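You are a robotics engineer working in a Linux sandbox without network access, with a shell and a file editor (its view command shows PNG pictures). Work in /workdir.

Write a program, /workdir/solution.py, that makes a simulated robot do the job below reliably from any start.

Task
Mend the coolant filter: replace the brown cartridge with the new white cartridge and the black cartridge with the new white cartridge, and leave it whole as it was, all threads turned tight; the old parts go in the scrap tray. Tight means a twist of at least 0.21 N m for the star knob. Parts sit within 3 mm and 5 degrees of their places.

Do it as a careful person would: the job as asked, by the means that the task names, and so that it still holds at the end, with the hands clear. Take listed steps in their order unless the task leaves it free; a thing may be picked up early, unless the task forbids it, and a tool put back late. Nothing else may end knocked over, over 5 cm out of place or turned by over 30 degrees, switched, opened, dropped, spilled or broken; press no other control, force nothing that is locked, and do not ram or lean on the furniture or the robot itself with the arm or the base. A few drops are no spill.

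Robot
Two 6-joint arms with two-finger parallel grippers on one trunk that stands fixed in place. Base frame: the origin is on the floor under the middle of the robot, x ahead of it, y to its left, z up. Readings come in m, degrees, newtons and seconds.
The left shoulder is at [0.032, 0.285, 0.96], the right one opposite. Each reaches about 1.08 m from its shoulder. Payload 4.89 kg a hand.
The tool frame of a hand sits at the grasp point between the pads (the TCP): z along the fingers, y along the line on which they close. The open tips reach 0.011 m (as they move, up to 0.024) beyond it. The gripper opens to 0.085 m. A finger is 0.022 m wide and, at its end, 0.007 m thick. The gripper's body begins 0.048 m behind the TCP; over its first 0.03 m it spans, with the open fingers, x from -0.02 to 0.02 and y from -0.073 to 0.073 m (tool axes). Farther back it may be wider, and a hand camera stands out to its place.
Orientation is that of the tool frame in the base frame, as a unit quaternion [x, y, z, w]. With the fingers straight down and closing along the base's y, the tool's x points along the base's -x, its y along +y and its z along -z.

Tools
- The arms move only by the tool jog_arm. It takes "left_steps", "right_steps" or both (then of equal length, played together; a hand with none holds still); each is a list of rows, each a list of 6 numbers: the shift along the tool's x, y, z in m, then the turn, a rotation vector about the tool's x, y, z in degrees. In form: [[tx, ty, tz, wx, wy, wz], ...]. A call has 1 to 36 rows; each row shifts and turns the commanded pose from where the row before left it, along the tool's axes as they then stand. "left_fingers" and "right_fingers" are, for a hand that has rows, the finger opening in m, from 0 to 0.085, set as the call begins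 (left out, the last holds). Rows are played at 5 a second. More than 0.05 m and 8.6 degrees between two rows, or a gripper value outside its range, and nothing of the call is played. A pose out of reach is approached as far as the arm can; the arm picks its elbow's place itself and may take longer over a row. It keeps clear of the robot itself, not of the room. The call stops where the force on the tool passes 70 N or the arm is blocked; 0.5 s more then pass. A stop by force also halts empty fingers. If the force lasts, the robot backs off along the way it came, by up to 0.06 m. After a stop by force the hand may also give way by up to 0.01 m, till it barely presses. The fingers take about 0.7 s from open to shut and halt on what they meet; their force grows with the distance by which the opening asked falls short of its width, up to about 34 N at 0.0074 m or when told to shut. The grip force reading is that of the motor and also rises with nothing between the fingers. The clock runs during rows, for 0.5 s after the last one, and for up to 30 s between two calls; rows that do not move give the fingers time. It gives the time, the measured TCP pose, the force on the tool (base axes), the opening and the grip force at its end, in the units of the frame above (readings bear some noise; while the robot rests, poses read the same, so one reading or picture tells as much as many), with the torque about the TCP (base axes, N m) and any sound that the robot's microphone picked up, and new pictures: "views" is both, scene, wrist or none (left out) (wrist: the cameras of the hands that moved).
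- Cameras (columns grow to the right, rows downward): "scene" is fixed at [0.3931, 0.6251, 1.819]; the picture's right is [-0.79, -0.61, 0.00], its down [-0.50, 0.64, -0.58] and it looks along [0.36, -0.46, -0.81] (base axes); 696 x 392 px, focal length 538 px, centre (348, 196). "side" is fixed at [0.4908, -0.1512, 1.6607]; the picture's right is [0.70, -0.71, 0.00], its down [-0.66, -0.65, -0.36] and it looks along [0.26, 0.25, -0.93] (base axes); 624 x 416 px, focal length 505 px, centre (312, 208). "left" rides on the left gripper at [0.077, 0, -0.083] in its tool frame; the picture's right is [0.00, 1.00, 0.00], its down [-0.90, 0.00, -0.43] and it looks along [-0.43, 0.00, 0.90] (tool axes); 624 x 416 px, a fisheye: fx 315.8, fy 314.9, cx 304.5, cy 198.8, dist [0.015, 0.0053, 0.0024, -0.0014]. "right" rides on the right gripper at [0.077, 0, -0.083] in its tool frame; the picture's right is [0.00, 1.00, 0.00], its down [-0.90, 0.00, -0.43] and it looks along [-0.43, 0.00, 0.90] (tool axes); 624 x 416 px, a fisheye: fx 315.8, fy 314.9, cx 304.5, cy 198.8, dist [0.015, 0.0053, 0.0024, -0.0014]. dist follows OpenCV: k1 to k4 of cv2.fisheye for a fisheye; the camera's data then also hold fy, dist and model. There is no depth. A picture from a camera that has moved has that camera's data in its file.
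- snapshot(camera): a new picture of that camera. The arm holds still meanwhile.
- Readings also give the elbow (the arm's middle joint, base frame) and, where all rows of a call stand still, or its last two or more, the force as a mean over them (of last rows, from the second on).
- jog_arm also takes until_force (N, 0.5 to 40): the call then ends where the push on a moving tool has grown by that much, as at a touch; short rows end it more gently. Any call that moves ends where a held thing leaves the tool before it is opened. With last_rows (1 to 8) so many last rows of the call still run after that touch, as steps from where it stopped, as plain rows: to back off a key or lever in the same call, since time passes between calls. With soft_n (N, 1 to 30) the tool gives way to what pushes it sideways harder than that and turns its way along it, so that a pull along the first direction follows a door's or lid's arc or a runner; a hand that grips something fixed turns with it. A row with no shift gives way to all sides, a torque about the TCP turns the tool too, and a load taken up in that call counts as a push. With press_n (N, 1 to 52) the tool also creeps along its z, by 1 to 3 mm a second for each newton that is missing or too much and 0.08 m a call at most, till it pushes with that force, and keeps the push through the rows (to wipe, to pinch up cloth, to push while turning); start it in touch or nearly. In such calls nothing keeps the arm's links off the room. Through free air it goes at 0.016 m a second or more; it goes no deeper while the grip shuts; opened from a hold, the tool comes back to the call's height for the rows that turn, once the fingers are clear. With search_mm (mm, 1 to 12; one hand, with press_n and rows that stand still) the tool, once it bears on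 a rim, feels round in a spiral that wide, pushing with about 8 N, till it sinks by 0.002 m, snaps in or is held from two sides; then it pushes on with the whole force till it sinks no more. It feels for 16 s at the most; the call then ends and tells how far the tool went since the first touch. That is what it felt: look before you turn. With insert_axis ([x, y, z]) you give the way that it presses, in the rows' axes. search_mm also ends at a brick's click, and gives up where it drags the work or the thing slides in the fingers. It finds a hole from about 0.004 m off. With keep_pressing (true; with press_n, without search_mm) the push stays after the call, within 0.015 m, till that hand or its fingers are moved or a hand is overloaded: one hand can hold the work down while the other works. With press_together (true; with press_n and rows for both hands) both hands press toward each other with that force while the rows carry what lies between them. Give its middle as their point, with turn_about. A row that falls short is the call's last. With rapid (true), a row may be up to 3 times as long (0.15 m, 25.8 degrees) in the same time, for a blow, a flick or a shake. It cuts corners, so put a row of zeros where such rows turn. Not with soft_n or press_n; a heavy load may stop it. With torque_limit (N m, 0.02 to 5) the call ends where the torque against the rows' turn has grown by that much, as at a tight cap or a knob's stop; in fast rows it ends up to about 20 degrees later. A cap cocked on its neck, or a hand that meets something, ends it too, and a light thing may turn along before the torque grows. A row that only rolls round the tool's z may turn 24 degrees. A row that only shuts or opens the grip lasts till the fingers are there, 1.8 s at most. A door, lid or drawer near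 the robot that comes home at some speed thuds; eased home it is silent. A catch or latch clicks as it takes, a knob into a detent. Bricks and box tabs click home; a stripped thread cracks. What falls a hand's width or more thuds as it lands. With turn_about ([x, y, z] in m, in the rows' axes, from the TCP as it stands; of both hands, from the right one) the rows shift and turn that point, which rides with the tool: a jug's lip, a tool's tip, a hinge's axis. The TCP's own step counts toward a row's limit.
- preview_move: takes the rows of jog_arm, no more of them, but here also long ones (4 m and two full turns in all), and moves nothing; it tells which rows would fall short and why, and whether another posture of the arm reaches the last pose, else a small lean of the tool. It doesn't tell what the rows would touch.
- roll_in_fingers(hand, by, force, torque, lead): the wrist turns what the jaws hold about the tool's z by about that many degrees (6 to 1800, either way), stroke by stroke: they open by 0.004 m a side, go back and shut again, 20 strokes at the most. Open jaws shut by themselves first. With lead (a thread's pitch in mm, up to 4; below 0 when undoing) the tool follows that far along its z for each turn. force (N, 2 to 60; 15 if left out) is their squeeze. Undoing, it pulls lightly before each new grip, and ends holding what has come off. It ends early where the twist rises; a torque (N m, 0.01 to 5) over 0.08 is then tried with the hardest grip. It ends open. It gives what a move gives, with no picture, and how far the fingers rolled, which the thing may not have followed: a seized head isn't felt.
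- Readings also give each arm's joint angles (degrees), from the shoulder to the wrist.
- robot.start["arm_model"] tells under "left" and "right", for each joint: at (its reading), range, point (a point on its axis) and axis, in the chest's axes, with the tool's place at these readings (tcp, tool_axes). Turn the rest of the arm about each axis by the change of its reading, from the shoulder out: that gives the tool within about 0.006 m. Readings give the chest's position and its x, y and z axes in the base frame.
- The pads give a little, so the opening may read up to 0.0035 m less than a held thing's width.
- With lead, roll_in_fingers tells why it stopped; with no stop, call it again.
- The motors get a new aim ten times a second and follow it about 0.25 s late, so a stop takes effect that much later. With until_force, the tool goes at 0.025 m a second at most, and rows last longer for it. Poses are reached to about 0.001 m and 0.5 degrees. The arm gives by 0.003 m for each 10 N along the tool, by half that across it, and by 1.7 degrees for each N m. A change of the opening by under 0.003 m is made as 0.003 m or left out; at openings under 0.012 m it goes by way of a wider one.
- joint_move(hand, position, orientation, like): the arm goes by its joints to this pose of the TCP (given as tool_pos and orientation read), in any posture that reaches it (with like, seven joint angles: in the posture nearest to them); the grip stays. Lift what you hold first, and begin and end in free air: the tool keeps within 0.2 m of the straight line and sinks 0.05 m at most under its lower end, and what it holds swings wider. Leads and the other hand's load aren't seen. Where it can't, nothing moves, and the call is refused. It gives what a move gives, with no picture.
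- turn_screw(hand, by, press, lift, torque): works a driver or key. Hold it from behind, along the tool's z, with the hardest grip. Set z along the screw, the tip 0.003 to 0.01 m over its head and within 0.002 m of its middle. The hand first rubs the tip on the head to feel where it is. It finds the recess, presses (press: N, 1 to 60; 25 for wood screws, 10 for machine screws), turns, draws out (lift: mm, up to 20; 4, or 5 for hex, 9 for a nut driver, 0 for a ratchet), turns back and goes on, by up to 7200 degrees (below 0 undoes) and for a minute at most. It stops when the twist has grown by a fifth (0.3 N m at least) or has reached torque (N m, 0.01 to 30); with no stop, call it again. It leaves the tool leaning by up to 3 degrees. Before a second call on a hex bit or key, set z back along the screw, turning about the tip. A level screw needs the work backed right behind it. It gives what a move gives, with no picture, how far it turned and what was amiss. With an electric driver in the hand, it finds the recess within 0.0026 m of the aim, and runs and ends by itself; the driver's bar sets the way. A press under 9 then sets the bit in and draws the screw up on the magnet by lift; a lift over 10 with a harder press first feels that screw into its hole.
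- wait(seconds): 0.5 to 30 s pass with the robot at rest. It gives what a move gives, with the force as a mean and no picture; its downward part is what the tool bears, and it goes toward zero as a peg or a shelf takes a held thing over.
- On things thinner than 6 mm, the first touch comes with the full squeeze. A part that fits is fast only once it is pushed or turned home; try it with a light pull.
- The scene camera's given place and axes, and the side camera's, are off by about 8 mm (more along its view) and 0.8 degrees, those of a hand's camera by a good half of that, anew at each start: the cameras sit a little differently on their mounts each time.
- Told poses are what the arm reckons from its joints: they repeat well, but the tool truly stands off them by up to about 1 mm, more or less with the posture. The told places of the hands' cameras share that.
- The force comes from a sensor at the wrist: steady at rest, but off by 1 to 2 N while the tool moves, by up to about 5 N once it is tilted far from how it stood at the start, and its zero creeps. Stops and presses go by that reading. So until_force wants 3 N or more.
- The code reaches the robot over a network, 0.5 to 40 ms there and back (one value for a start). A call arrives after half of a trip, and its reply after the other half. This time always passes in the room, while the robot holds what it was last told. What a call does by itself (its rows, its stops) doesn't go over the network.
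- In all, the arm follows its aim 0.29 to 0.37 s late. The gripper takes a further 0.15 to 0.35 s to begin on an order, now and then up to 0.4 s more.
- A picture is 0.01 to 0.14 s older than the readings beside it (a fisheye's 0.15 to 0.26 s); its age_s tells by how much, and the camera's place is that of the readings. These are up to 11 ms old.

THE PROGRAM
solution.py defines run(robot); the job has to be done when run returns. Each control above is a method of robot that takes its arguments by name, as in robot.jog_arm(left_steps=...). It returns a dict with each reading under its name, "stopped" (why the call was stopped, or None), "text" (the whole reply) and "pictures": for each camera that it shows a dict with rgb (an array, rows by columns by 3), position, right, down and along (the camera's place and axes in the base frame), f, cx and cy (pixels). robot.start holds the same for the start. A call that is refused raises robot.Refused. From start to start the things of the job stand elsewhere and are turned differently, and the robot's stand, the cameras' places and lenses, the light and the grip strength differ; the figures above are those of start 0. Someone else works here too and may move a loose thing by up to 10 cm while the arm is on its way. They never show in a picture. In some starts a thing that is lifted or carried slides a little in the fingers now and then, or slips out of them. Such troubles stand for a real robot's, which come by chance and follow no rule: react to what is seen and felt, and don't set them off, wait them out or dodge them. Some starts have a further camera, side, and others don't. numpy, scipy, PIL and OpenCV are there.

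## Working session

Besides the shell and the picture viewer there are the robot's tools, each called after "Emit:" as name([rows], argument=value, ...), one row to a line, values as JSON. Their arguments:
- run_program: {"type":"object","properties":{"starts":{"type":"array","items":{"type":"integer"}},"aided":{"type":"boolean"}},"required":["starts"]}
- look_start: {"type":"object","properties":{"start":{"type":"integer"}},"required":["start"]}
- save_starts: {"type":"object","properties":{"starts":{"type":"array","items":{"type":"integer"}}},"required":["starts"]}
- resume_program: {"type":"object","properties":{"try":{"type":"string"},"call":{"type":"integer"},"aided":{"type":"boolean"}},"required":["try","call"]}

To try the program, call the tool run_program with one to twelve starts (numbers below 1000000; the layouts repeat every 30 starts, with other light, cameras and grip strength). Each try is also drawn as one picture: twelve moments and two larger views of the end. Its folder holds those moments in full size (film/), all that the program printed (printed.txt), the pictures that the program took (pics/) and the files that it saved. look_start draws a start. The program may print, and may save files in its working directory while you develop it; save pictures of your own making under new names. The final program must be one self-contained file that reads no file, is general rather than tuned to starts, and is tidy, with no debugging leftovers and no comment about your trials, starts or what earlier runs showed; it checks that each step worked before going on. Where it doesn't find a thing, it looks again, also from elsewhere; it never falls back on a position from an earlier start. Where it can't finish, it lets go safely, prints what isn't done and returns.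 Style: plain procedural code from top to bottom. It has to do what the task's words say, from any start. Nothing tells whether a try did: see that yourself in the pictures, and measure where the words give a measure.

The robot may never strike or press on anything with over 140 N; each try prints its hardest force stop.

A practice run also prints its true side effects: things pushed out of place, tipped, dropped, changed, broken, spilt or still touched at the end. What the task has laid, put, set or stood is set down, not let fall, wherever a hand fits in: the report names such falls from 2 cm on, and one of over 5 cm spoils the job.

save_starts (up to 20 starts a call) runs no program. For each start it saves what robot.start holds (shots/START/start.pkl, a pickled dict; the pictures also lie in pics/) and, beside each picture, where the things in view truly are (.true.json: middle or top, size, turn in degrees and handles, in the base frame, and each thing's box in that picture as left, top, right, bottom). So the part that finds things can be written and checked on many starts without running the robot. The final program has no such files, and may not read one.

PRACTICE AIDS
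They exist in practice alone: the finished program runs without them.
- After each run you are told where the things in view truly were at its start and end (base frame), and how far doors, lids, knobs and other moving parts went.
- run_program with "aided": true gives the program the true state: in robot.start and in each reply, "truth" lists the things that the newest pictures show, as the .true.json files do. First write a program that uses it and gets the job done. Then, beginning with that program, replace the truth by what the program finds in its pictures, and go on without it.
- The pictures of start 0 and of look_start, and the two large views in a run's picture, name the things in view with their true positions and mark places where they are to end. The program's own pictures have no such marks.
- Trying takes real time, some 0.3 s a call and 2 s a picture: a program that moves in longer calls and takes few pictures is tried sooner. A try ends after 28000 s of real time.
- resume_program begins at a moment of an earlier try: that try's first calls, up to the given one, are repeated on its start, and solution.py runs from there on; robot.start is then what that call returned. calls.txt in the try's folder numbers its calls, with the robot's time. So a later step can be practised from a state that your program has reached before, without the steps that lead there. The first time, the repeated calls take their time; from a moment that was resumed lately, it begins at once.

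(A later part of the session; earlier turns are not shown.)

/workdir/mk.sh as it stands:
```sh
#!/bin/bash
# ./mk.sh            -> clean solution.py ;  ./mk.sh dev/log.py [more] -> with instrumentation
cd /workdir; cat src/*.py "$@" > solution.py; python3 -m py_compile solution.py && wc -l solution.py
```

Emit:
resume_program(try="034_start104", call=340, aided=true)

```text
start 104: the program ran to its end; ended at 938 s after 69 calls; force stops 0; side effects: none; picture: runs/036_start104/film.png
truly, at the start (base frame, m): filter housing middle [0.746, -0.084, 0.793], turned -49.0 degrees; white cartridge middle [0.794, 0.192, 0.788], turned -99.0 degrees; white cartridge middle [0.869, 0.179, 0.788], turned -99.0 degrees; filter lid middle [0.746, -0.084, 0.835], turned -49.0 degrees; star knob middle [0.699, -0.029, 0.848], turned -49.0 degrees; star knob middle [0.794, -0.138, 0.848], turned -49.0 degrees; scrap tray top [0.744, -0.304, 0.746], turned -102.0 degrees; scrap tray middle [0.744, -0.304, 0.759], turned -102.0 degrees; blue hose plug middle [0.628, 0.41, 0.747], turned 170.0 degrees; yellow hose plug middle [0.656, 0.41, 0.747], turned 170.0 degrees; cartridge stand middle [0.831, 0.185, 0.749], turned -99.0 degrees; blue hose plug middle [0.684, 0.41, 0.747], turned 170.0 degrees; yellow hose plug middle [0.712, 0.41, 0.747], turned 170.0 degrees; blue hose plug middle [0.74, 0.41, 0.747], turned 170.0 degrees; yellow hose plug middle [0.768, 0.41, 0.747], turned 170.0 degrees
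truly, at the end (base frame, m): filter housing middle [0.746, -0.084, 0.793], turned -49.0 degrees; filter lid middle [0.746, -0.084, 0.835], turned -49.0 degrees; star knob middle [0.699, -0.029, 0.848], turned 31.0 degrees; star knob middle [0.793, -0.138, 0.848], turned 59.0 degrees; brown cartridge middle [0.698, -0.274, 0.787], turned -60.0 degrees; black cartridge middle [0.794, -0.295, 0.787], turned -60.0 degrees; scrap tray top [0.744, -0.304, 0.746], turned -102.0 degrees; scrap tray middle [0.744, -0.304, 0.759], turned -102.0 degrees; coolant filter leaflet middle [1.031, -0.121, 0.873], turned -84.0 degrees; blue hose plug middle [0.628, 0.41, 0.747], turned 170.0 degrees; cartridge stand middle [0.831, 0.185, 0.749], turned -99.0 degrees; yellow hose plug middle [0.656, 0.41, 0.747], turned 170.0 degrees; blue hose plug middle [0.684, 0.41, 0.747], turned 170.0 degrees; yellow hose plug middle [0.712, 0.41, 0.747], turned 170.0 degrees; blue hose plug middle [0.74, 0.41, 0.747], turned 170.0 degrees; yellow hose plug middle [0.768, 0.41, 0.747], turned 170.0 degrees
T first knob [0.86, 0.57, 0.31, 0.37, 0.46, 0.29, 0.2, 0.25] | T first knob [0.92, 0.74, 0.49, 0.38, 0.46, 0.28, 0.48, 0.26] | T second knob [0.64, 0.45, 0.36, 0.28, 0.31, 0.22, 0.27, 0.28] | T second knob [0.96, 0.69, 0.51, 0.44, 0.4, 0.33, 0.32, 0.36]
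```

```bash
cd /workdir && grep -E "^T|no take|Error" runs/036_start104/log.txt; ./mk.sh; md5sum solution.py dev/solution_v3.py
```

```text
T first knob [0.86, 0.57, 0.31, 0.37, 0.46, 0.29, 0.2, 0.25]
T first knob [0.92, 0.74, 0.49, 0.38, 0.46, 0.28, 0.48, 0.26]
T second knob [0.64, 0.45, 0.36, 0.28, 0.31, 0.22, 0.27, 0.28]
T second knob [0.96, 0.69, 0.51, 0.44, 0.4, 0.33, 0.32, 0.36]
1603 solution.py
45913d59d186f62345b7f41746ed762f  solution.py
45913d59d186f62345b7f41746ed762f  dev/solution_v3.py
```

Emit:
run_program(starts=[110,111,112,113,114,115,116,117,118,119,120,121])

```text
start 110: the program ran to its end; ended at 823 s after 360 calls; force stops 0; side effects: none; picture: runs/037_start110/film.png
truly, at the start (base frame, m): filter housing middle [0.761, -0.1, 0.793], turned -59.0 degrees; white cartridge middle [0.755, 0.191, 0.788], turned -114.0 degrees; white cartridge middle [0.824, 0.161, 0.788], turned -114.0 degrees; filter lid middle [0.761, -0.1, 0.835], turned -59.0 degrees; star knob middle [0.724, -0.038, 0.848], turned -59.0 degrees; star knob middle [0.797, -0.162, 0.848], turned -59.0 degrees; scrap tray top [0.791, -0.306, 0.746], turned -96.0 degrees; cartridge stand middle [0.789, 0.176, 0.749], turned -114.0 degrees; blue hose plug middle [0.684, 0.41, 0.747], turned 170.0 degrees; yellow hose plug middle [0.656, 0.41, 0.747], turned 170.0 degrees; yellow hose plug middle [0.712, 0.41, 0.747], turned 170.0 degrees; blue hose plug middle [0.628, 0.41, 0.747], turned 170.0 degrees; blue hose plug middle [0.74, 0.41, 0.747], turned 170.0 degrees; yellow hose plug middle [0.768, 0.41, 0.747], turned 170.0 degrees; blue hose plug middle [0.796, 0.41, 0.747], turned 170.0 degrees; yellow hose plug middle [0.824, 0.41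, 0.747], turned 170.0 degrees
truly, at the end (base frame, m): filter housing middle [0.76, -0.1, 0.793], turned -59.0 degrees; white cartridge middle [0.744, -0.072, 0.799], turned -132.0 degrees; white cartridge middle [0.777, -0.127, 0.799], turned -133.0 degrees; filter lid middle [0.76, -0.1, 0.835], turned -59.0 degrees; star knob middle [0.724, -0.038, 0.848], turned 40.0 degrees; star knob middle [0.797, -0.162, 0.848], turned 69.0 degrees; brown cartridge middle [0.746, -0.275, 0.787], turned -70.0 degrees; black cartridge middle [0.841, -0.291, 0.787], turned -81.0 degrees; scrap tray top [0.791, -0.306, 0.746], turned -96.0 degrees; blue hose plug middle [0.628, 0.41, 0.747], turned 170.0 degrees; yellow hose plug middle [0.656, 0.41, 0.747], turned 170.0 degrees; blue hose plug middle [0.684, 0.41, 0.747], turned 170.0 degrees; yellow hose plug middle [0.712, 0.41, 0.747], turned 170.0 degrees; blue hose plug middle [0.74, 0.41, 0.747], turned 170.0 degrees; yellow hose plug middle [0.768, 0.41, 0.747], turned 170.0 degrees
The filter is mended.

start 111: the program ran to its end; ended at 896 s after 377 calls; force stops 0; side effects: none; picture: runs/037_start111/film.png
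truly, at the start (base frame, m): filter housing middle [0.867, 0.013, 0.793], turned -104.0 degrees; white cartridge middle [0.789, 0.213, 0.788], turned -86.0 degrees; white cartridge middle [0.865, 0.219, 0.788], turned -86.0 degrees; filter lid middle [0.867, 0.013, 0.835], turned -104.0 degrees; star knob middle [0.884, 0.083, 0.848], turned -104.0 degrees; star knob middle [0.849, -0.057, 0.848], turned -104.0 degrees; scrap tray top [0.798, -0.183, 0.746], turned -88.0 degrees; scrap tray middle [0.798, -0.183, 0.759], turned -88.0 degrees; blue hose plug middle [0.678, 0.51, 0.747], turned 170.0 degrees; cartridge stand middle [0.827, 0.216, 0.749], turned -86.0 degrees; yellow hose plug middle [0.706, 0.51, 0.747], turned 170.0 degrees; blue hose plug middle [0.734, 0.51, 0.747], turned 170.0 degrees
truly, at the end (base frame, m): filter housing middle [0.864, 0.011, 0.793], turned -103.0 degrees; white cartridge middle [0.871, 0.042, 0.799], turned -98.0 degrees; white cartridge middle [0.857, -0.02, 0.799], turned -102.0 degrees; filter lid middle [0.864, 0.011, 0.835], turned -103.0 degrees; star knob middle [0.88, 0.082, 0.848], turned -61.0 degrees; star knob middle [0.848, -0.059, 0.848], turned -10.0 degrees; brown cartridge middle [0.748, -0.161, 0.787], turned -114.0 degrees; black cartridge middle [0.842, -0.159, 0.787], turned -115.0 degrees; scrap tray top [0.798, -0.183, 0.746], turned -88.0 degrees; blue hose plug middle [0.678, 0.51, 0.747], turned 170.0 degrees; yellow hose plug middle [0.706, 0.51, 0.747], turned 170.0 degrees; blue hose plug middle [0.734, 0.51, 0.747], turned 170.0 degrees; yellow hose plug middle [0.762, 0.51, 0.747], turned 170.0 degrees; blue hose plug middle [0.79, 0.51, 0.747], turned 170.0 degrees
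The filter is mended.

start 112: the program ran to its end; ended at 813 s after 338 calls; force stops 0; side effects: none; picture: runs/037_start112/film.png
truly, at the start (base frame, m): filter housing middle [0.783, 0.055, 0.793], turned -55.0 degrees; white cartridge middle [0.773, 0.321, 0.788], turned -74.0 degrees; white cartridge middle [0.846, 0.342, 0.788], turned -74.0 degrees; filter lid middle [0.783, 0.055, 0.835], turned -55.0 degrees; star knob middle [0.742, 0.114, 0.848], turned -55.0 degrees; star knob middle [0.824, -0.004, 0.848], turned -55.0 degrees; scrap tray top [0.836, -0.148, 0.746], turned -93.0 degrees
truly, at the end (base frame, m): filter housing middle [0.782, 0.055, 0.793], turned -55.0 degrees; white cartridge middle [0.764, 0.081, 0.799], turned -87.0 degrees; white cartridge middle [0.801, 0.029, 0.799], turned -101.0 degrees; filter lid middle [0.782, 0.056, 0.835], turned -55.0 degrees; star knob middle [0.741, 0.115, 0.848], turned -5.0 degrees; star knob middle [0.823, -0.004, 0.848], turned 75.0 degrees; brown cartridge middle [0.789, -0.124, 0.787], turned -59.0 degrees; black cartridge middle [0.885, -0.127, 0.787], turned -60.0 degrees; scrap tray top [0.836, -0.148, 0.746], turned -93.0 degrees; blue hose plug middle [0.678, 0.56, 0.747], turned 170.0 degrees; yellow hose plug middle [0.706, 0.56, 0.747], turned 170.0 degrees; blue hose plug middle [0.734, 0.56, 0.747], turned 170.0 degrees; yellow hose plug middle [0.762, 0.56, 0.747], turned 170.0 degrees
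The filter is mended.

start 113: the program ran to its end; ended at 828 s after 344 calls; force stops 0; side effects: none; picture: runs/037_start113/film.png
truly, at the start (base frame, m): filter housing middle [0.764, 0.06, 0.793], turned -78.0 degrees; white cartridge middle [0.719, 0.282, 0.788], turned -117.0 degrees; white cartridge middle [0.787, 0.247, 0.788], turned -117.0 degrees; filter lid middle [0.764, 0.06, 0.835], turned -78.0 degrees; star knob middle [0.749, 0.131, 0.848], turned -78.0 degrees; star knob middle [0.78, -0.01, 0.848], turned -78.0 degrees; scrap tray top [0.689, -0.147, 0.746], turned -88.0 degrees; scrap tray middle [0.689, -0.147, 0.759], turned -88.0 degrees; blue hose plug middle [0.634, 0.56, 0.747], turned 170.0 degrees; yellow hose plug middle [0.662, 0.56, 0.747], turned 170.0 degrees; yellow hose plug middle [0.606, 0.56, 0.747], turned 170.0 degrees; cartridge stand middle [0.753, 0.264, 0.749], turned -117.0 degrees; blue hose plug middle [0.69, 0.56, 0.747], turned 170.0 degrees; blue hose plug middle [0.578, 0.56, 0.747], turned 170.0 degrees; yellow hose plug middle [0.718, 0.56, 0.747], turned 170.0 degrees; blue hose plug middle [0.746, 0.56, 0.747], turned 170.0 degrees
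truly, at the end (base frame, m): filter housing middle [0.763, 0.059, 0.793], turned -78.0 degrees; white cartridge middle [0.756, 0.091, 0.799], turned -138.0 degrees; white cartridge middle [0.769, 0.028, 0.799], turned -137.0 degrees; filter lid middle [0.762, 0.06, 0.835], turned -79.0 degrees; star knob middle [0.748, 0.13, 0.848], turned -14.0 degrees; star knob middle [0.777, -0.011, 0.848], turned -37.0 degrees; brown cartridge middle [0.734, -0.122, 0.787], turned -90.0 degrees; black cartridge middle [0.642, -0.127, 0.787], turned -90.0 degrees; scrap tray top [0.689, -0.147, 0.746], turned -88.0 degrees; blue hose plug middle [0.578, 0.56, 0.747], turned 170.0 degrees; blue hose plug middle [0.634, 0.56, 0.747], turned 170.0 degrees; yellow hose plug middle [0.662, 0.56, 0.747], turned 170.0 degrees; blue hose plug middle [0.69, 0.56, 0.747], turned 170.0 degrees
The filter is mended.

start 114: the program ran to its end; ended at 804 s after 328 calls; force stops 0; side effects: none; picture: runs/037_start114/film.png
truly, at the start (base frame, m): filter housing middle [0.731, 0.006, 0.793], turned -53.0 degrees; white cartridge middle [0.687, 0.208, 0.788], turned -87.0 degrees; white cartridge middle [0.763, 0.212, 0.788], turned -87.0 degrees; filter lid middle [0.731, 0.006, 0.835], turned -53.0 degrees; star knob middle [0.687, 0.064, 0.848], turned -53.0 degrees; star knob middle [0.774, -0.051, 0.848], turned -53.0 degrees; scrap tray top [0.707, -0.219, 0.746], turned -90.0 degrees; scrap tray middle [0.707, -0.219, 0.759], turned -90.0 degrees; cartridge stand middle [0.725, 0.21, 0.749], turned -87.0 degrees; blue hose plug middle [0.634, 0.46, 0.747], turned 170.0 degrees; yellow hose plug middle [0.662, 0.46, 0.747], turned 170.0 degrees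; yellow hose plug middle [0.606, 0.46, 0.747], turned 170.0 degrees; blue hose plug middle [0.69, 0.46, 0.747], turned 170.0 degrees; blue hose plug middle [0.578, 0.46, 0.747], turned 170.0 degrees; yellow hose plug middle [0.718, 0.46, 0.747], turned 170.0 degrees; blue hose plug middle [0.746, 0.46, 0.747], turned 170.0 degrees
truly, at the end (base frame, m): filter housing middle [0.73, 0.006, 0.793], turned -53.0 degrees; white cartridge middle [0.711, 0.032, 0.799], turned -98.0 degrees; white cartridge middle [0.75, -0.019, 0.799], turned -98.0 degrees; filter lid middle [0.73, 0.007, 0.835], turned -53.0 degrees; star knob middle [0.687, 0.064, 0.848], turned -1.0 degrees; star knob middle [0.773, -0.051, 0.848], turned 72.0 degrees; brown cartridge middle [0.661, -0.199, 0.787], turned -59.0 degrees; black cartridge middle [0.751, -0.199, 0.787], turned -60.0 degrees; scrap tray top [0.707, -0.219, 0.746], turned -90.0 degrees; blue hose plug middle [0.578, 0.46, 0.747], turned 170.0 degrees; yellow hose plug middle [0.606, 0.46, 0.747], turned 170.0 degrees; blue hose plug middle [0.634, 0.46, 0.747], turned 170.0 degrees; yellow hose plug middle [0.662, 0.46, 0.747], turned 170.0 degrees; blue hose plug middle [0.69, 0.46, 0.747], turned 170.0 degrees; yellow hose plug middle [0.718, 0.46, 0.747], turned 170.0 degrees
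The filter is mended.

start 115: the program ran to its end; ended at 798 s after 336 calls; force stops 0; side effects: none; picture: runs/037_start115/film.png
truly, at the start (base frame, m): filter housing middle [0.813, 0.02, 0.793], turned -37.0 degrees; white cartridge middle [0.788, 0.21, 0.788], turned -79.0 degrees; white cartridge middle [0.863, 0.224, 0.788], turned -79.0 degrees; filter lid middle [0.813, 0.02, 0.835], turned -37.0 degrees; star knob middle [0.756, 0.063, 0.848], turned -37.0 degrees; star knob middle [0.87, -0.024, 0.848], turned -37.0 degrees; scrap tray top [0.764, -0.226, 0.746], turned -56.0 degrees; cartridge stand middle [0.825, 0.217, 0.749], turned -79.0 degrees; blue hose plug middle [0.678, 0.46, 0.747], turned 170.0 degrees; yellow hose plug middle [0.706, 0.46, 0.747], turned 170.0 degrees; blue hose plug middle [0.734, 0.46, 0.747], turned 170.0 degrees; yellow hose plug middle [0.762, 0.46, 0.747], turned 170.0 degrees; scrap tray middle [0.764, -0.226, 0.759], turned -56.0 degrees; blue hose plug middle [0.79, 0.46, 0.747], turned 170.0 degrees; yellow hose plug middle [0.818, 0.46, 0.747], turned 170.0 degrees; blue hose plug middle [0.846, 0.46, 0.747], turned 170.0 degrees
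truly, at the end (base frame, m): filter housing middle [0.813, 0.019, 0.793], turned -38.0 degrees; white cartridge middle [0.788, 0.039, 0.799], turned -97.0 degrees; white cartridge middle [0.838, 0.0, 0.799], turned -99.0 degrees; filter lid middle [0.813, 0.02, 0.835], turned -38.0 degrees; star knob middle [0.756, 0.064, 0.848], turned 30.0 degrees; star knob middle [0.87, -0.025, 0.848], turned 29.0 degrees; brown cartridge middle [0.795, -0.186, 0.787], turned -45.0 degrees; black cartridge middle [0.714, -0.235, 0.787], turned -61.0 degrees; scrap tray top [0.764, -0.226, 0.746], turned -56.0 degrees; blue hose plug middle [0.678, 0.46, 0.747], turned 170.0 degrees; yellow hose plug middle [0.706, 0.46, 0.747], turned 170.0 degrees; blue hose plug middle [0.734, 0.46, 0.747], turned 170.0 degrees; yellow hose plug middle [0.762, 0.46, 0.747], turned 170.0 degrees; blue hose plug middle [0.79, 0.46, 0.747], turned 170.0 degrees
The filter is mended.

start 116: the program ran to its end; ended at 878 s after 365 calls; force stops 0; side effects: none; picture: runs/037_start116/film.png
truly, at the start (base frame, m): filter housing middle [0.871, -0.077, 0.793], turned -51.0 degrees; white cartridge middle [0.833, 0.15, 0.788], turned -95.0 degrees; white cartridge middle [0.908, 0.143, 0.788], turned -95.0 degrees; filter lid middle [0.871, -0.077, 0.835], turned -51.0 degrees; star knob middle [0.826, -0.021, 0.848], turned -51.0 degrees; star knob middle [0.916, -0.134, 0.848], turned -51.0 degrees; scrap tray top [0.807, -0.279, 0.746], turned -96.0 degrees; blue hose plug middle [0.678, 0.41, 0.747], turned 170.0 degrees; yellow hose plug middle [0.706, 0.41, 0.747], turned 170.0 degrees; blue hose plug middle [0.734, 0.41, 0.747], turned 170.0 degrees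; yellow hose plug middle [0.762, 0.41, 0.747], turned 170.0 degrees; blue hose plug middle [0.79, 0.41, 0.747], turned 170.0 degrees; yellow hose plug middle [0.818, 0.41, 0.747], turned 170.0 degrees; cartridge stand middle [0.871, 0.147, 0.749], turned -95.0 degrees; blue hose plug middle [0.846, 0.41, 0.747], turned 170.0 degrees; yellow hose plug middle [0.874, 0.41, 0.747], turned 170.0 degrees
truly, at the end (base frame, m): filter housing middle [0.871, -0.078, 0.793], turned -52.0 degrees; white cartridge middle [0.851, -0.052, 0.799], turned -111.0 degrees; white cartridge middle [0.891, -0.102, 0.799], turned -113.0 degrees; filter lid middle [0.871, -0.077, 0.835], turned -51.0 degrees; star knob middle [0.826, -0.021, 0.848], turned 45.0 degrees; star knob middle [0.916, -0.134, 0.848], turned 16.0 degrees; brown cartridge middle [0.76, -0.249, 0.787], turned -60.0 degrees; black cartridge middle [0.857, -0.26, 0.787], turned -61.0 degrees; scrap tray top [0.807, -0.279, 0.746], turned -96.0 degrees; blue hose plug middle [0.678, 0.41, 0.747], turned 170.0 degrees; yellow hose plug middle [0.706, 0.41, 0.747], turned 170.0 degrees; blue hose plug middle [0.734, 0.41, 0.747], turned 170.0 degrees; yellow hose plug middle [0.762, 0.41, 0.747], turned 170.0 degrees
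The lid has slipped out of the fingers.
The filter is mended.

start 117: the program ran to its end; ended at 834 s after 341 calls; force stops 0; side effects: none; picture: runs/037_start117/film.png
truly, at the start (base frame, m): filter housing middle [0.797, 0.005, 0.793], turned -94.0 degrees; white cartridge middle [0.846, 0.215, 0.788], turned -86.0 degrees; white cartridge middle [0.922, 0.221, 0.788], turned -86.0 degrees; filter lid middle [0.797, 0.005, 0.835], turned -94.0 degrees; star knob middle [0.803, 0.077, 0.848], turned -94.0 degrees; star knob middle [0.792, -0.067, 0.848], turned -94.0 degrees; scrap tray top [0.84, -0.214, 0.746], turned -92.0 degrees; scrap tray middle [0.84, -0.214, 0.759], turned -92.0 degrees; blue hose plug middle [0.728, 0.46, 0.747], turned 170.0 degrees; yellow hose plug middle [0.756, 0.46, 0.747], turned 170.0 degrees
truly, at the end (base frame, m): filter housing middle [0.795, 0.005, 0.793], turned -94.0 degrees; white cartridge middle [0.798, 0.037, 0.799], turned -93.0 degrees; white cartridge middle [0.793, -0.026, 0.799], turned -110.0 degrees; filter lid middle [0.795, 0.005, 0.835], turned -94.0 degrees; star knob middle [0.8, 0.077, 0.848], turned 6.0 degrees; star knob middle [0.79, -0.067, 0.848], turned -43.0 degrees; brown cartridge middle [0.794, -0.19, 0.787], turned -119.0 degrees; black cartridge middle [0.89, -0.193, 0.787], turned -104.0 degrees; scrap tray top [0.84, -0.214, 0.746], turned -92.0 degrees; blue hose plug middle [0.728, 0.46, 0.747], turned 170.0 degrees; yellow hose plug middle [0.756, 0.46, 0.747], turned 170.0 degrees; blue hose plug middle [0.784, 0.46, 0.747], turned 170.0 degrees
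The filter is mended.

start 118: the program ran to its end; ended at 810 s after 342 calls; force stops 0; side effects: none; picture: runs/037_start118/film.png
truly, at the start (base frame, m): filter housing middle [0.797, 0.011, 0.793], turned -65.0 degrees; white cartridge middle [0.887, 0.279, 0.788], turned -100.0 degrees; white cartridge middle [0.962, 0.267, 0.788], turned -100.0 degrees; filter lid middle [0.797, 0.011, 0.835], turned -65.0 degrees; star knob middle [0.767, 0.076, 0.848], turned -65.0 degrees; star knob middle [0.827, -0.054, 0.848], turned -65.0 degrees; scrap tray top [0.851, -0.21, 0.746], turned -79.0 degrees
truly, at the end (base frame, m): filter housing middle [0.797, 0.011, 0.793], turned -65.0 degrees; white cartridge middle [0.783, 0.041, 0.799], turned -124.0 degrees; white cartridge middle [0.81, -0.017, 0.799], turned -126.0 degrees; filter lid middle [0.797, 0.011, 0.835], turned -65.0 degrees; star knob middle [0.766, 0.077, 0.848], turned 2.0 degrees; star knob middle [0.827, -0.054, 0.848], turned 34.0 degrees; brown cartridge middle [0.803, -0.193, 0.787], turned -75.0 degrees; black cartridge middle [0.893, -0.178, 0.787], turned -76.0 degrees; scrap tray top [0.851, -0.21, 0.746], turned -79.0 degrees; blue hose plug middle [0.728, 0.51, 0.747], turned 170.0 degrees; yellow hose plug middle [0.756, 0.51, 0.747], turned 170.0 degrees; blue hose plug middle [0.784, 0.51, 0.747], turned 170.0 degrees
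The filter is mended.

start 119: the program ran to its end; ended at 856 s after 352 calls; force stops 0; side effects: none; picture: runs/037_start119/film.png
truly, at the start (base frame, m): filter housing middle [0.842, 0.034, 0.793], turned -141.0 degrees; white cartridge middle [0.856, 0.208, 0.788], turned -92.0 degrees; white cartridge middle [0.932, 0.206, 0.788], turned -92.0 degrees; filter lid middle [0.842, 0.034, 0.835], turned -141.0 degrees; star knob middle [0.898, 0.079, 0.848], turned -141.0 degrees; star knob middle [0.786, -0.011, 0.848], turned -141.0 degrees; scrap tray top [0.875, -0.188, 0.746], turned -93.0 degrees; blue hose plug middle [0.728, 0.51, 0.747], turned 170.0 degrees; yellow hose plug middle [0.756, 0.51, 0.747], turned 170.0 degrees; blue hose plug middle [0.784, 0.51, 0.747], turned 170.0 degrees; yellow hose plug middle [0.812, 0.51, 0.747], turned 170.0 degrees; cartridge stand middle [0.894, 0.207, 0.749], turned -92.0 degrees; blue hose plug middle [0.84, 0.51, 0.747], turned 170.0 degrees; yellow hose plug middle [0.868, 0.51, 0.747], turned 170.0 degrees; blue hose plug middle [0.896, 0.51, 0.747], turned 170.0 degrees; yellow hose plug middle [0.924, 0.51, 0.747], turned 170.0 degrees
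truly, at the end (base frame, m): filter housing middle [0.843, 0.033, 0.793], turned -142.0 degrees; white cartridge middle [0.868, 0.053, 0.799], turned -98.0 degrees; white cartridge middle [0.818, 0.013, 0.799], turned -112.0 degrees; filter lid middle [0.843, 0.032, 0.835], turned -142.0 degrees; star knob middle [0.899, 0.078, 0.848], turned -74.0 degrees; star knob middle [0.786, -0.012, 0.848], turned -27.0 degrees; brown cartridge middle [0.83, -0.163, 0.787], turned -150.0 degrees; black cartridge middle [0.921, -0.212, 0.787], turned -165.0 degrees; scrap tray top [0.875, -0.188, 0.746], turned -93.0 degrees; blue hose plug middle [0.728, 0.51, 0.747], turned 170.0 degrees; yellow hose plug middle [0.756, 0.51, 0.747], turned 170.0 degrees; blue hose plug middle [0.784, 0.51, 0.747], turned 170.0 degrees
The filter is mended.

start 120: the program ran to its end; ended at 806 s after 337 calls; force stops 0; side effects: none; picture: runs/037_start120/film.png
truly, at the start (base frame, m): filter housing middle [0.799, 0.016, 0.793], turned -64.0 degrees; white cartridge middle [0.743, 0.261, 0.788], turned -122.0 degrees; white cartridge middle [0.808, 0.221, 0.788], turned -122.0 degrees; filter lid middle [0.799, 0.016, 0.835], turned -64.0 degrees; star knob middle [0.767, 0.081, 0.848], turned -64.0 degrees; star knob middle [0.831, -0.049, 0.848], turned -64.0 degrees; scrap tray top [0.758, -0.207, 0.746], turned -89.0 degrees; cartridge stand middle [0.776, 0.241, 0.749], turned -122.0 degrees; scrap tray middle [0.758, -0.207, 0.759], turned -89.0 degrees; blue hose plug middle [0.628, 0.51, 0.747], turned 170.0 degrees; yellow hose plug middle [0.656, 0.51, 0.747], turned 170.0 degrees; blue hose plug middle [0.684, 0.51, 0.747], turned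 170.0 degrees; yellow hose plug middle [0.712, 0.51, 0.747], turned 170.0 degrees; blue hose plug middle [0.74, 0.51, 0.747], turned 170.0 degrees
truly, at the end (base frame, m): filter housing middle [0.799, 0.017, 0.793], turned -64.0 degrees; white cartridge middle [0.785, 0.045, 0.799], turned -140.0 degrees; white cartridge middle [0.813, -0.012, 0.799], turned -139.0 degrees; filter lid middle [0.799, 0.017, 0.835], turned -64.0 degrees; star knob middle [0.768, 0.081, 0.848], turned 49.0 degrees; star knob middle [0.83, -0.048, 0.848], turned 64.0 degrees; brown cartridge middle [0.708, -0.187, 0.787], turned -75.0 degrees; black cartridge middle [0.808, -0.187, 0.787], turned -81.0 degrees; scrap tray top [0.758, -0.207, 0.746], turned -89.0 degrees; yellow hose plug middle [0.656, 0.51, 0.747], turned 170.0 degrees; blue hose plug middle [0.684, 0.51, 0.747], turned 170.0 degrees; yellow hose plug middle [0.712, 0.51, 0.747], turned 170.0 degrees; blue hose plug middle [0.74, 0.51, 0.747], turned 170.0 degrees; yellow hose plug middle [0.768, 0.51, 0.747], turned 170.0 degrees
The filter is mended.

start 121: the program ran to its end; ended at 833 s after 350 calls; force stops 0; side effects: none; picture: runs/037_start121/film.png
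truly, at the start (base frame, m): filter housing middle [0.868, 0.011, 0.793], turned -65.0 degrees; white cartridge middle [0.763, 0.295, 0.788], turned -121.0 degrees; white cartridge middle [0.828, 0.256, 0.788], turned -121.0 degrees; filter lid middle [0.868, 0.011, 0.835], turned -65.0 degrees; star knob middle [0.838, 0.076, 0.848], turned -65.0 degrees; star knob middle [0.898, -0.054, 0.848], turned -65.0 degrees; scrap tray top [0.855, -0.209, 0.746], turned -84.0 degrees; cartridge stand middle [0.796, 0.275, 0.749], turned -121.0 degrees; blue hose plug middle [0.678, 0.51, 0.747], turned 170.0 degrees; yellow hose plug middle [0.706, 0.51, 0.747], turned 170.0 degrees; blue hose plug middle [0.734, 0.51, 0.747], turned 170.0 degrees; yellow hose plug middle [0.762, 0.51, 0.747], turned 170.0 degrees; blue hose plug middle [0.79, 0.51, 0.747], turned 170.0 degrees; yellow hose plug middle [0.818, 0.51, 0.747], turned 170.0 degrees; blue hose plug middle [0.846, 0.51, 0.747], turned 170.0 degrees
truly, at the end (base frame, m): filter housing middle [0.868, 0.011, 0.793], turned -66.0 degrees; white cartridge middle [0.854, 0.04, 0.799], turned -142.0 degrees; white cartridge middle [0.882, -0.018, 0.799], turned -140.0 degrees; filter lid middle [0.869, 0.011, 0.835], turned -66.0 degrees; star knob middle [0.838, 0.077, 0.848], turned 41.0 degrees; star knob middle [0.898, -0.054, 0.848], turned 33.0 degrees; brown cartridge middle [0.804, -0.189, 0.787], turned -89.0 degrees; black cartridge middle [0.899, -0.179, 0.787], turned -75.0 degrees; scrap tray top [0.855, -0.209, 0.746], turned -84.0 degrees; blue hose plug middle [0.678, 0.51, 0.747], turned 170.0 degrees; yellow hose plug middle [0.706, 0.51, 0.747], turned 170.0 degrees; blue hose plug middle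 [0.734, 0.51, 0.747], turned 170.0 degrees; yellow hose plug middle [0.762, 0.51, 0.747], turned 170.0 degrees; blue hose plug middle [0.79, 0.51, 0.747], turned 170.0 degrees
The filter is mended.
```

View /workdir/runs/037_start116/film.png

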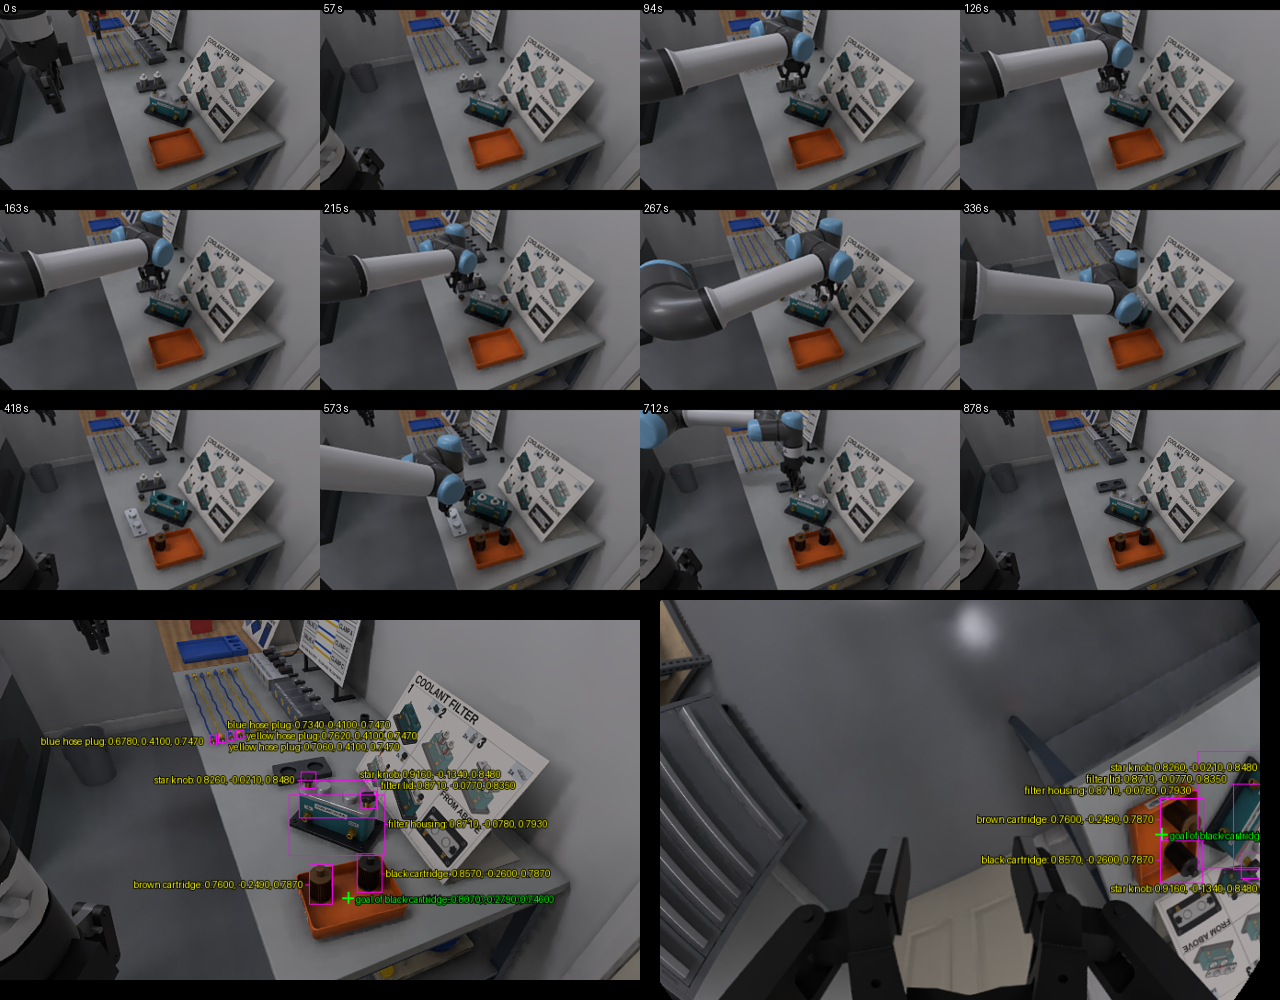

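```bash
cd /workdir && md5sum solution.py runs/037_start121/solution.py && cat runs/03[47]_start*/printed.txt | sort | uniq -c; tail -32 solution.py
```

```text
45913d59d186f62345b7f41746ed762f  solution.py
45913d59d186f62345b7f41746ed762f  runs/037_start121/solution.py
     24 The filter is mended.
      1 The lid has slipped out of the fingers.
        width = reading(hand, 'gripper_width')
        if width > 0.005 and reading(hand, 'gripper_force') > 5:
            lower(hand, tool(hand)[2, 3] - TABLE - 0.02)
            set_fingers(hand, min(width + 0.02, 0.085))
        withdraw(hand)


def run(robot):
    link.update(robot=robot, reply=robot.start)
    for memory in (where, kept_clear, out_at_work, just_found, unreached):
        memory.clear()
    bare.fill(False)
    mount.update(left=np.eye(4), right=np.eye(4))
    to_do = ['open the housing', 'replace the brown cartridge', 'replace the black cartridge', 'put the lid back',
             'tighten the first knob', 'tighten the second knob']
    try:
        take_stock()
        open_housing()
        bores = tell_old_cartridges()
        to_do.pop(0)
        for old, new, bore in zip(OLD_ONES, WHITES, bores):
            replace(old, new, bore)
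            to_do.pop(0)
        put_lid_back()
        to_do.pop(0)
        for knob, seat in zip(KNOBS, KNOB_SEATS):
            screw_on(knob, seat)
            to_do.pop(0)
        print('The filter is mended.')
    except (Trouble, robot.Refused, LookupError, ValueError) as trouble:
        print(f'Stopped: {trouble}. Not done: {", ".join(to_do)}.')
    clear_hands()
```

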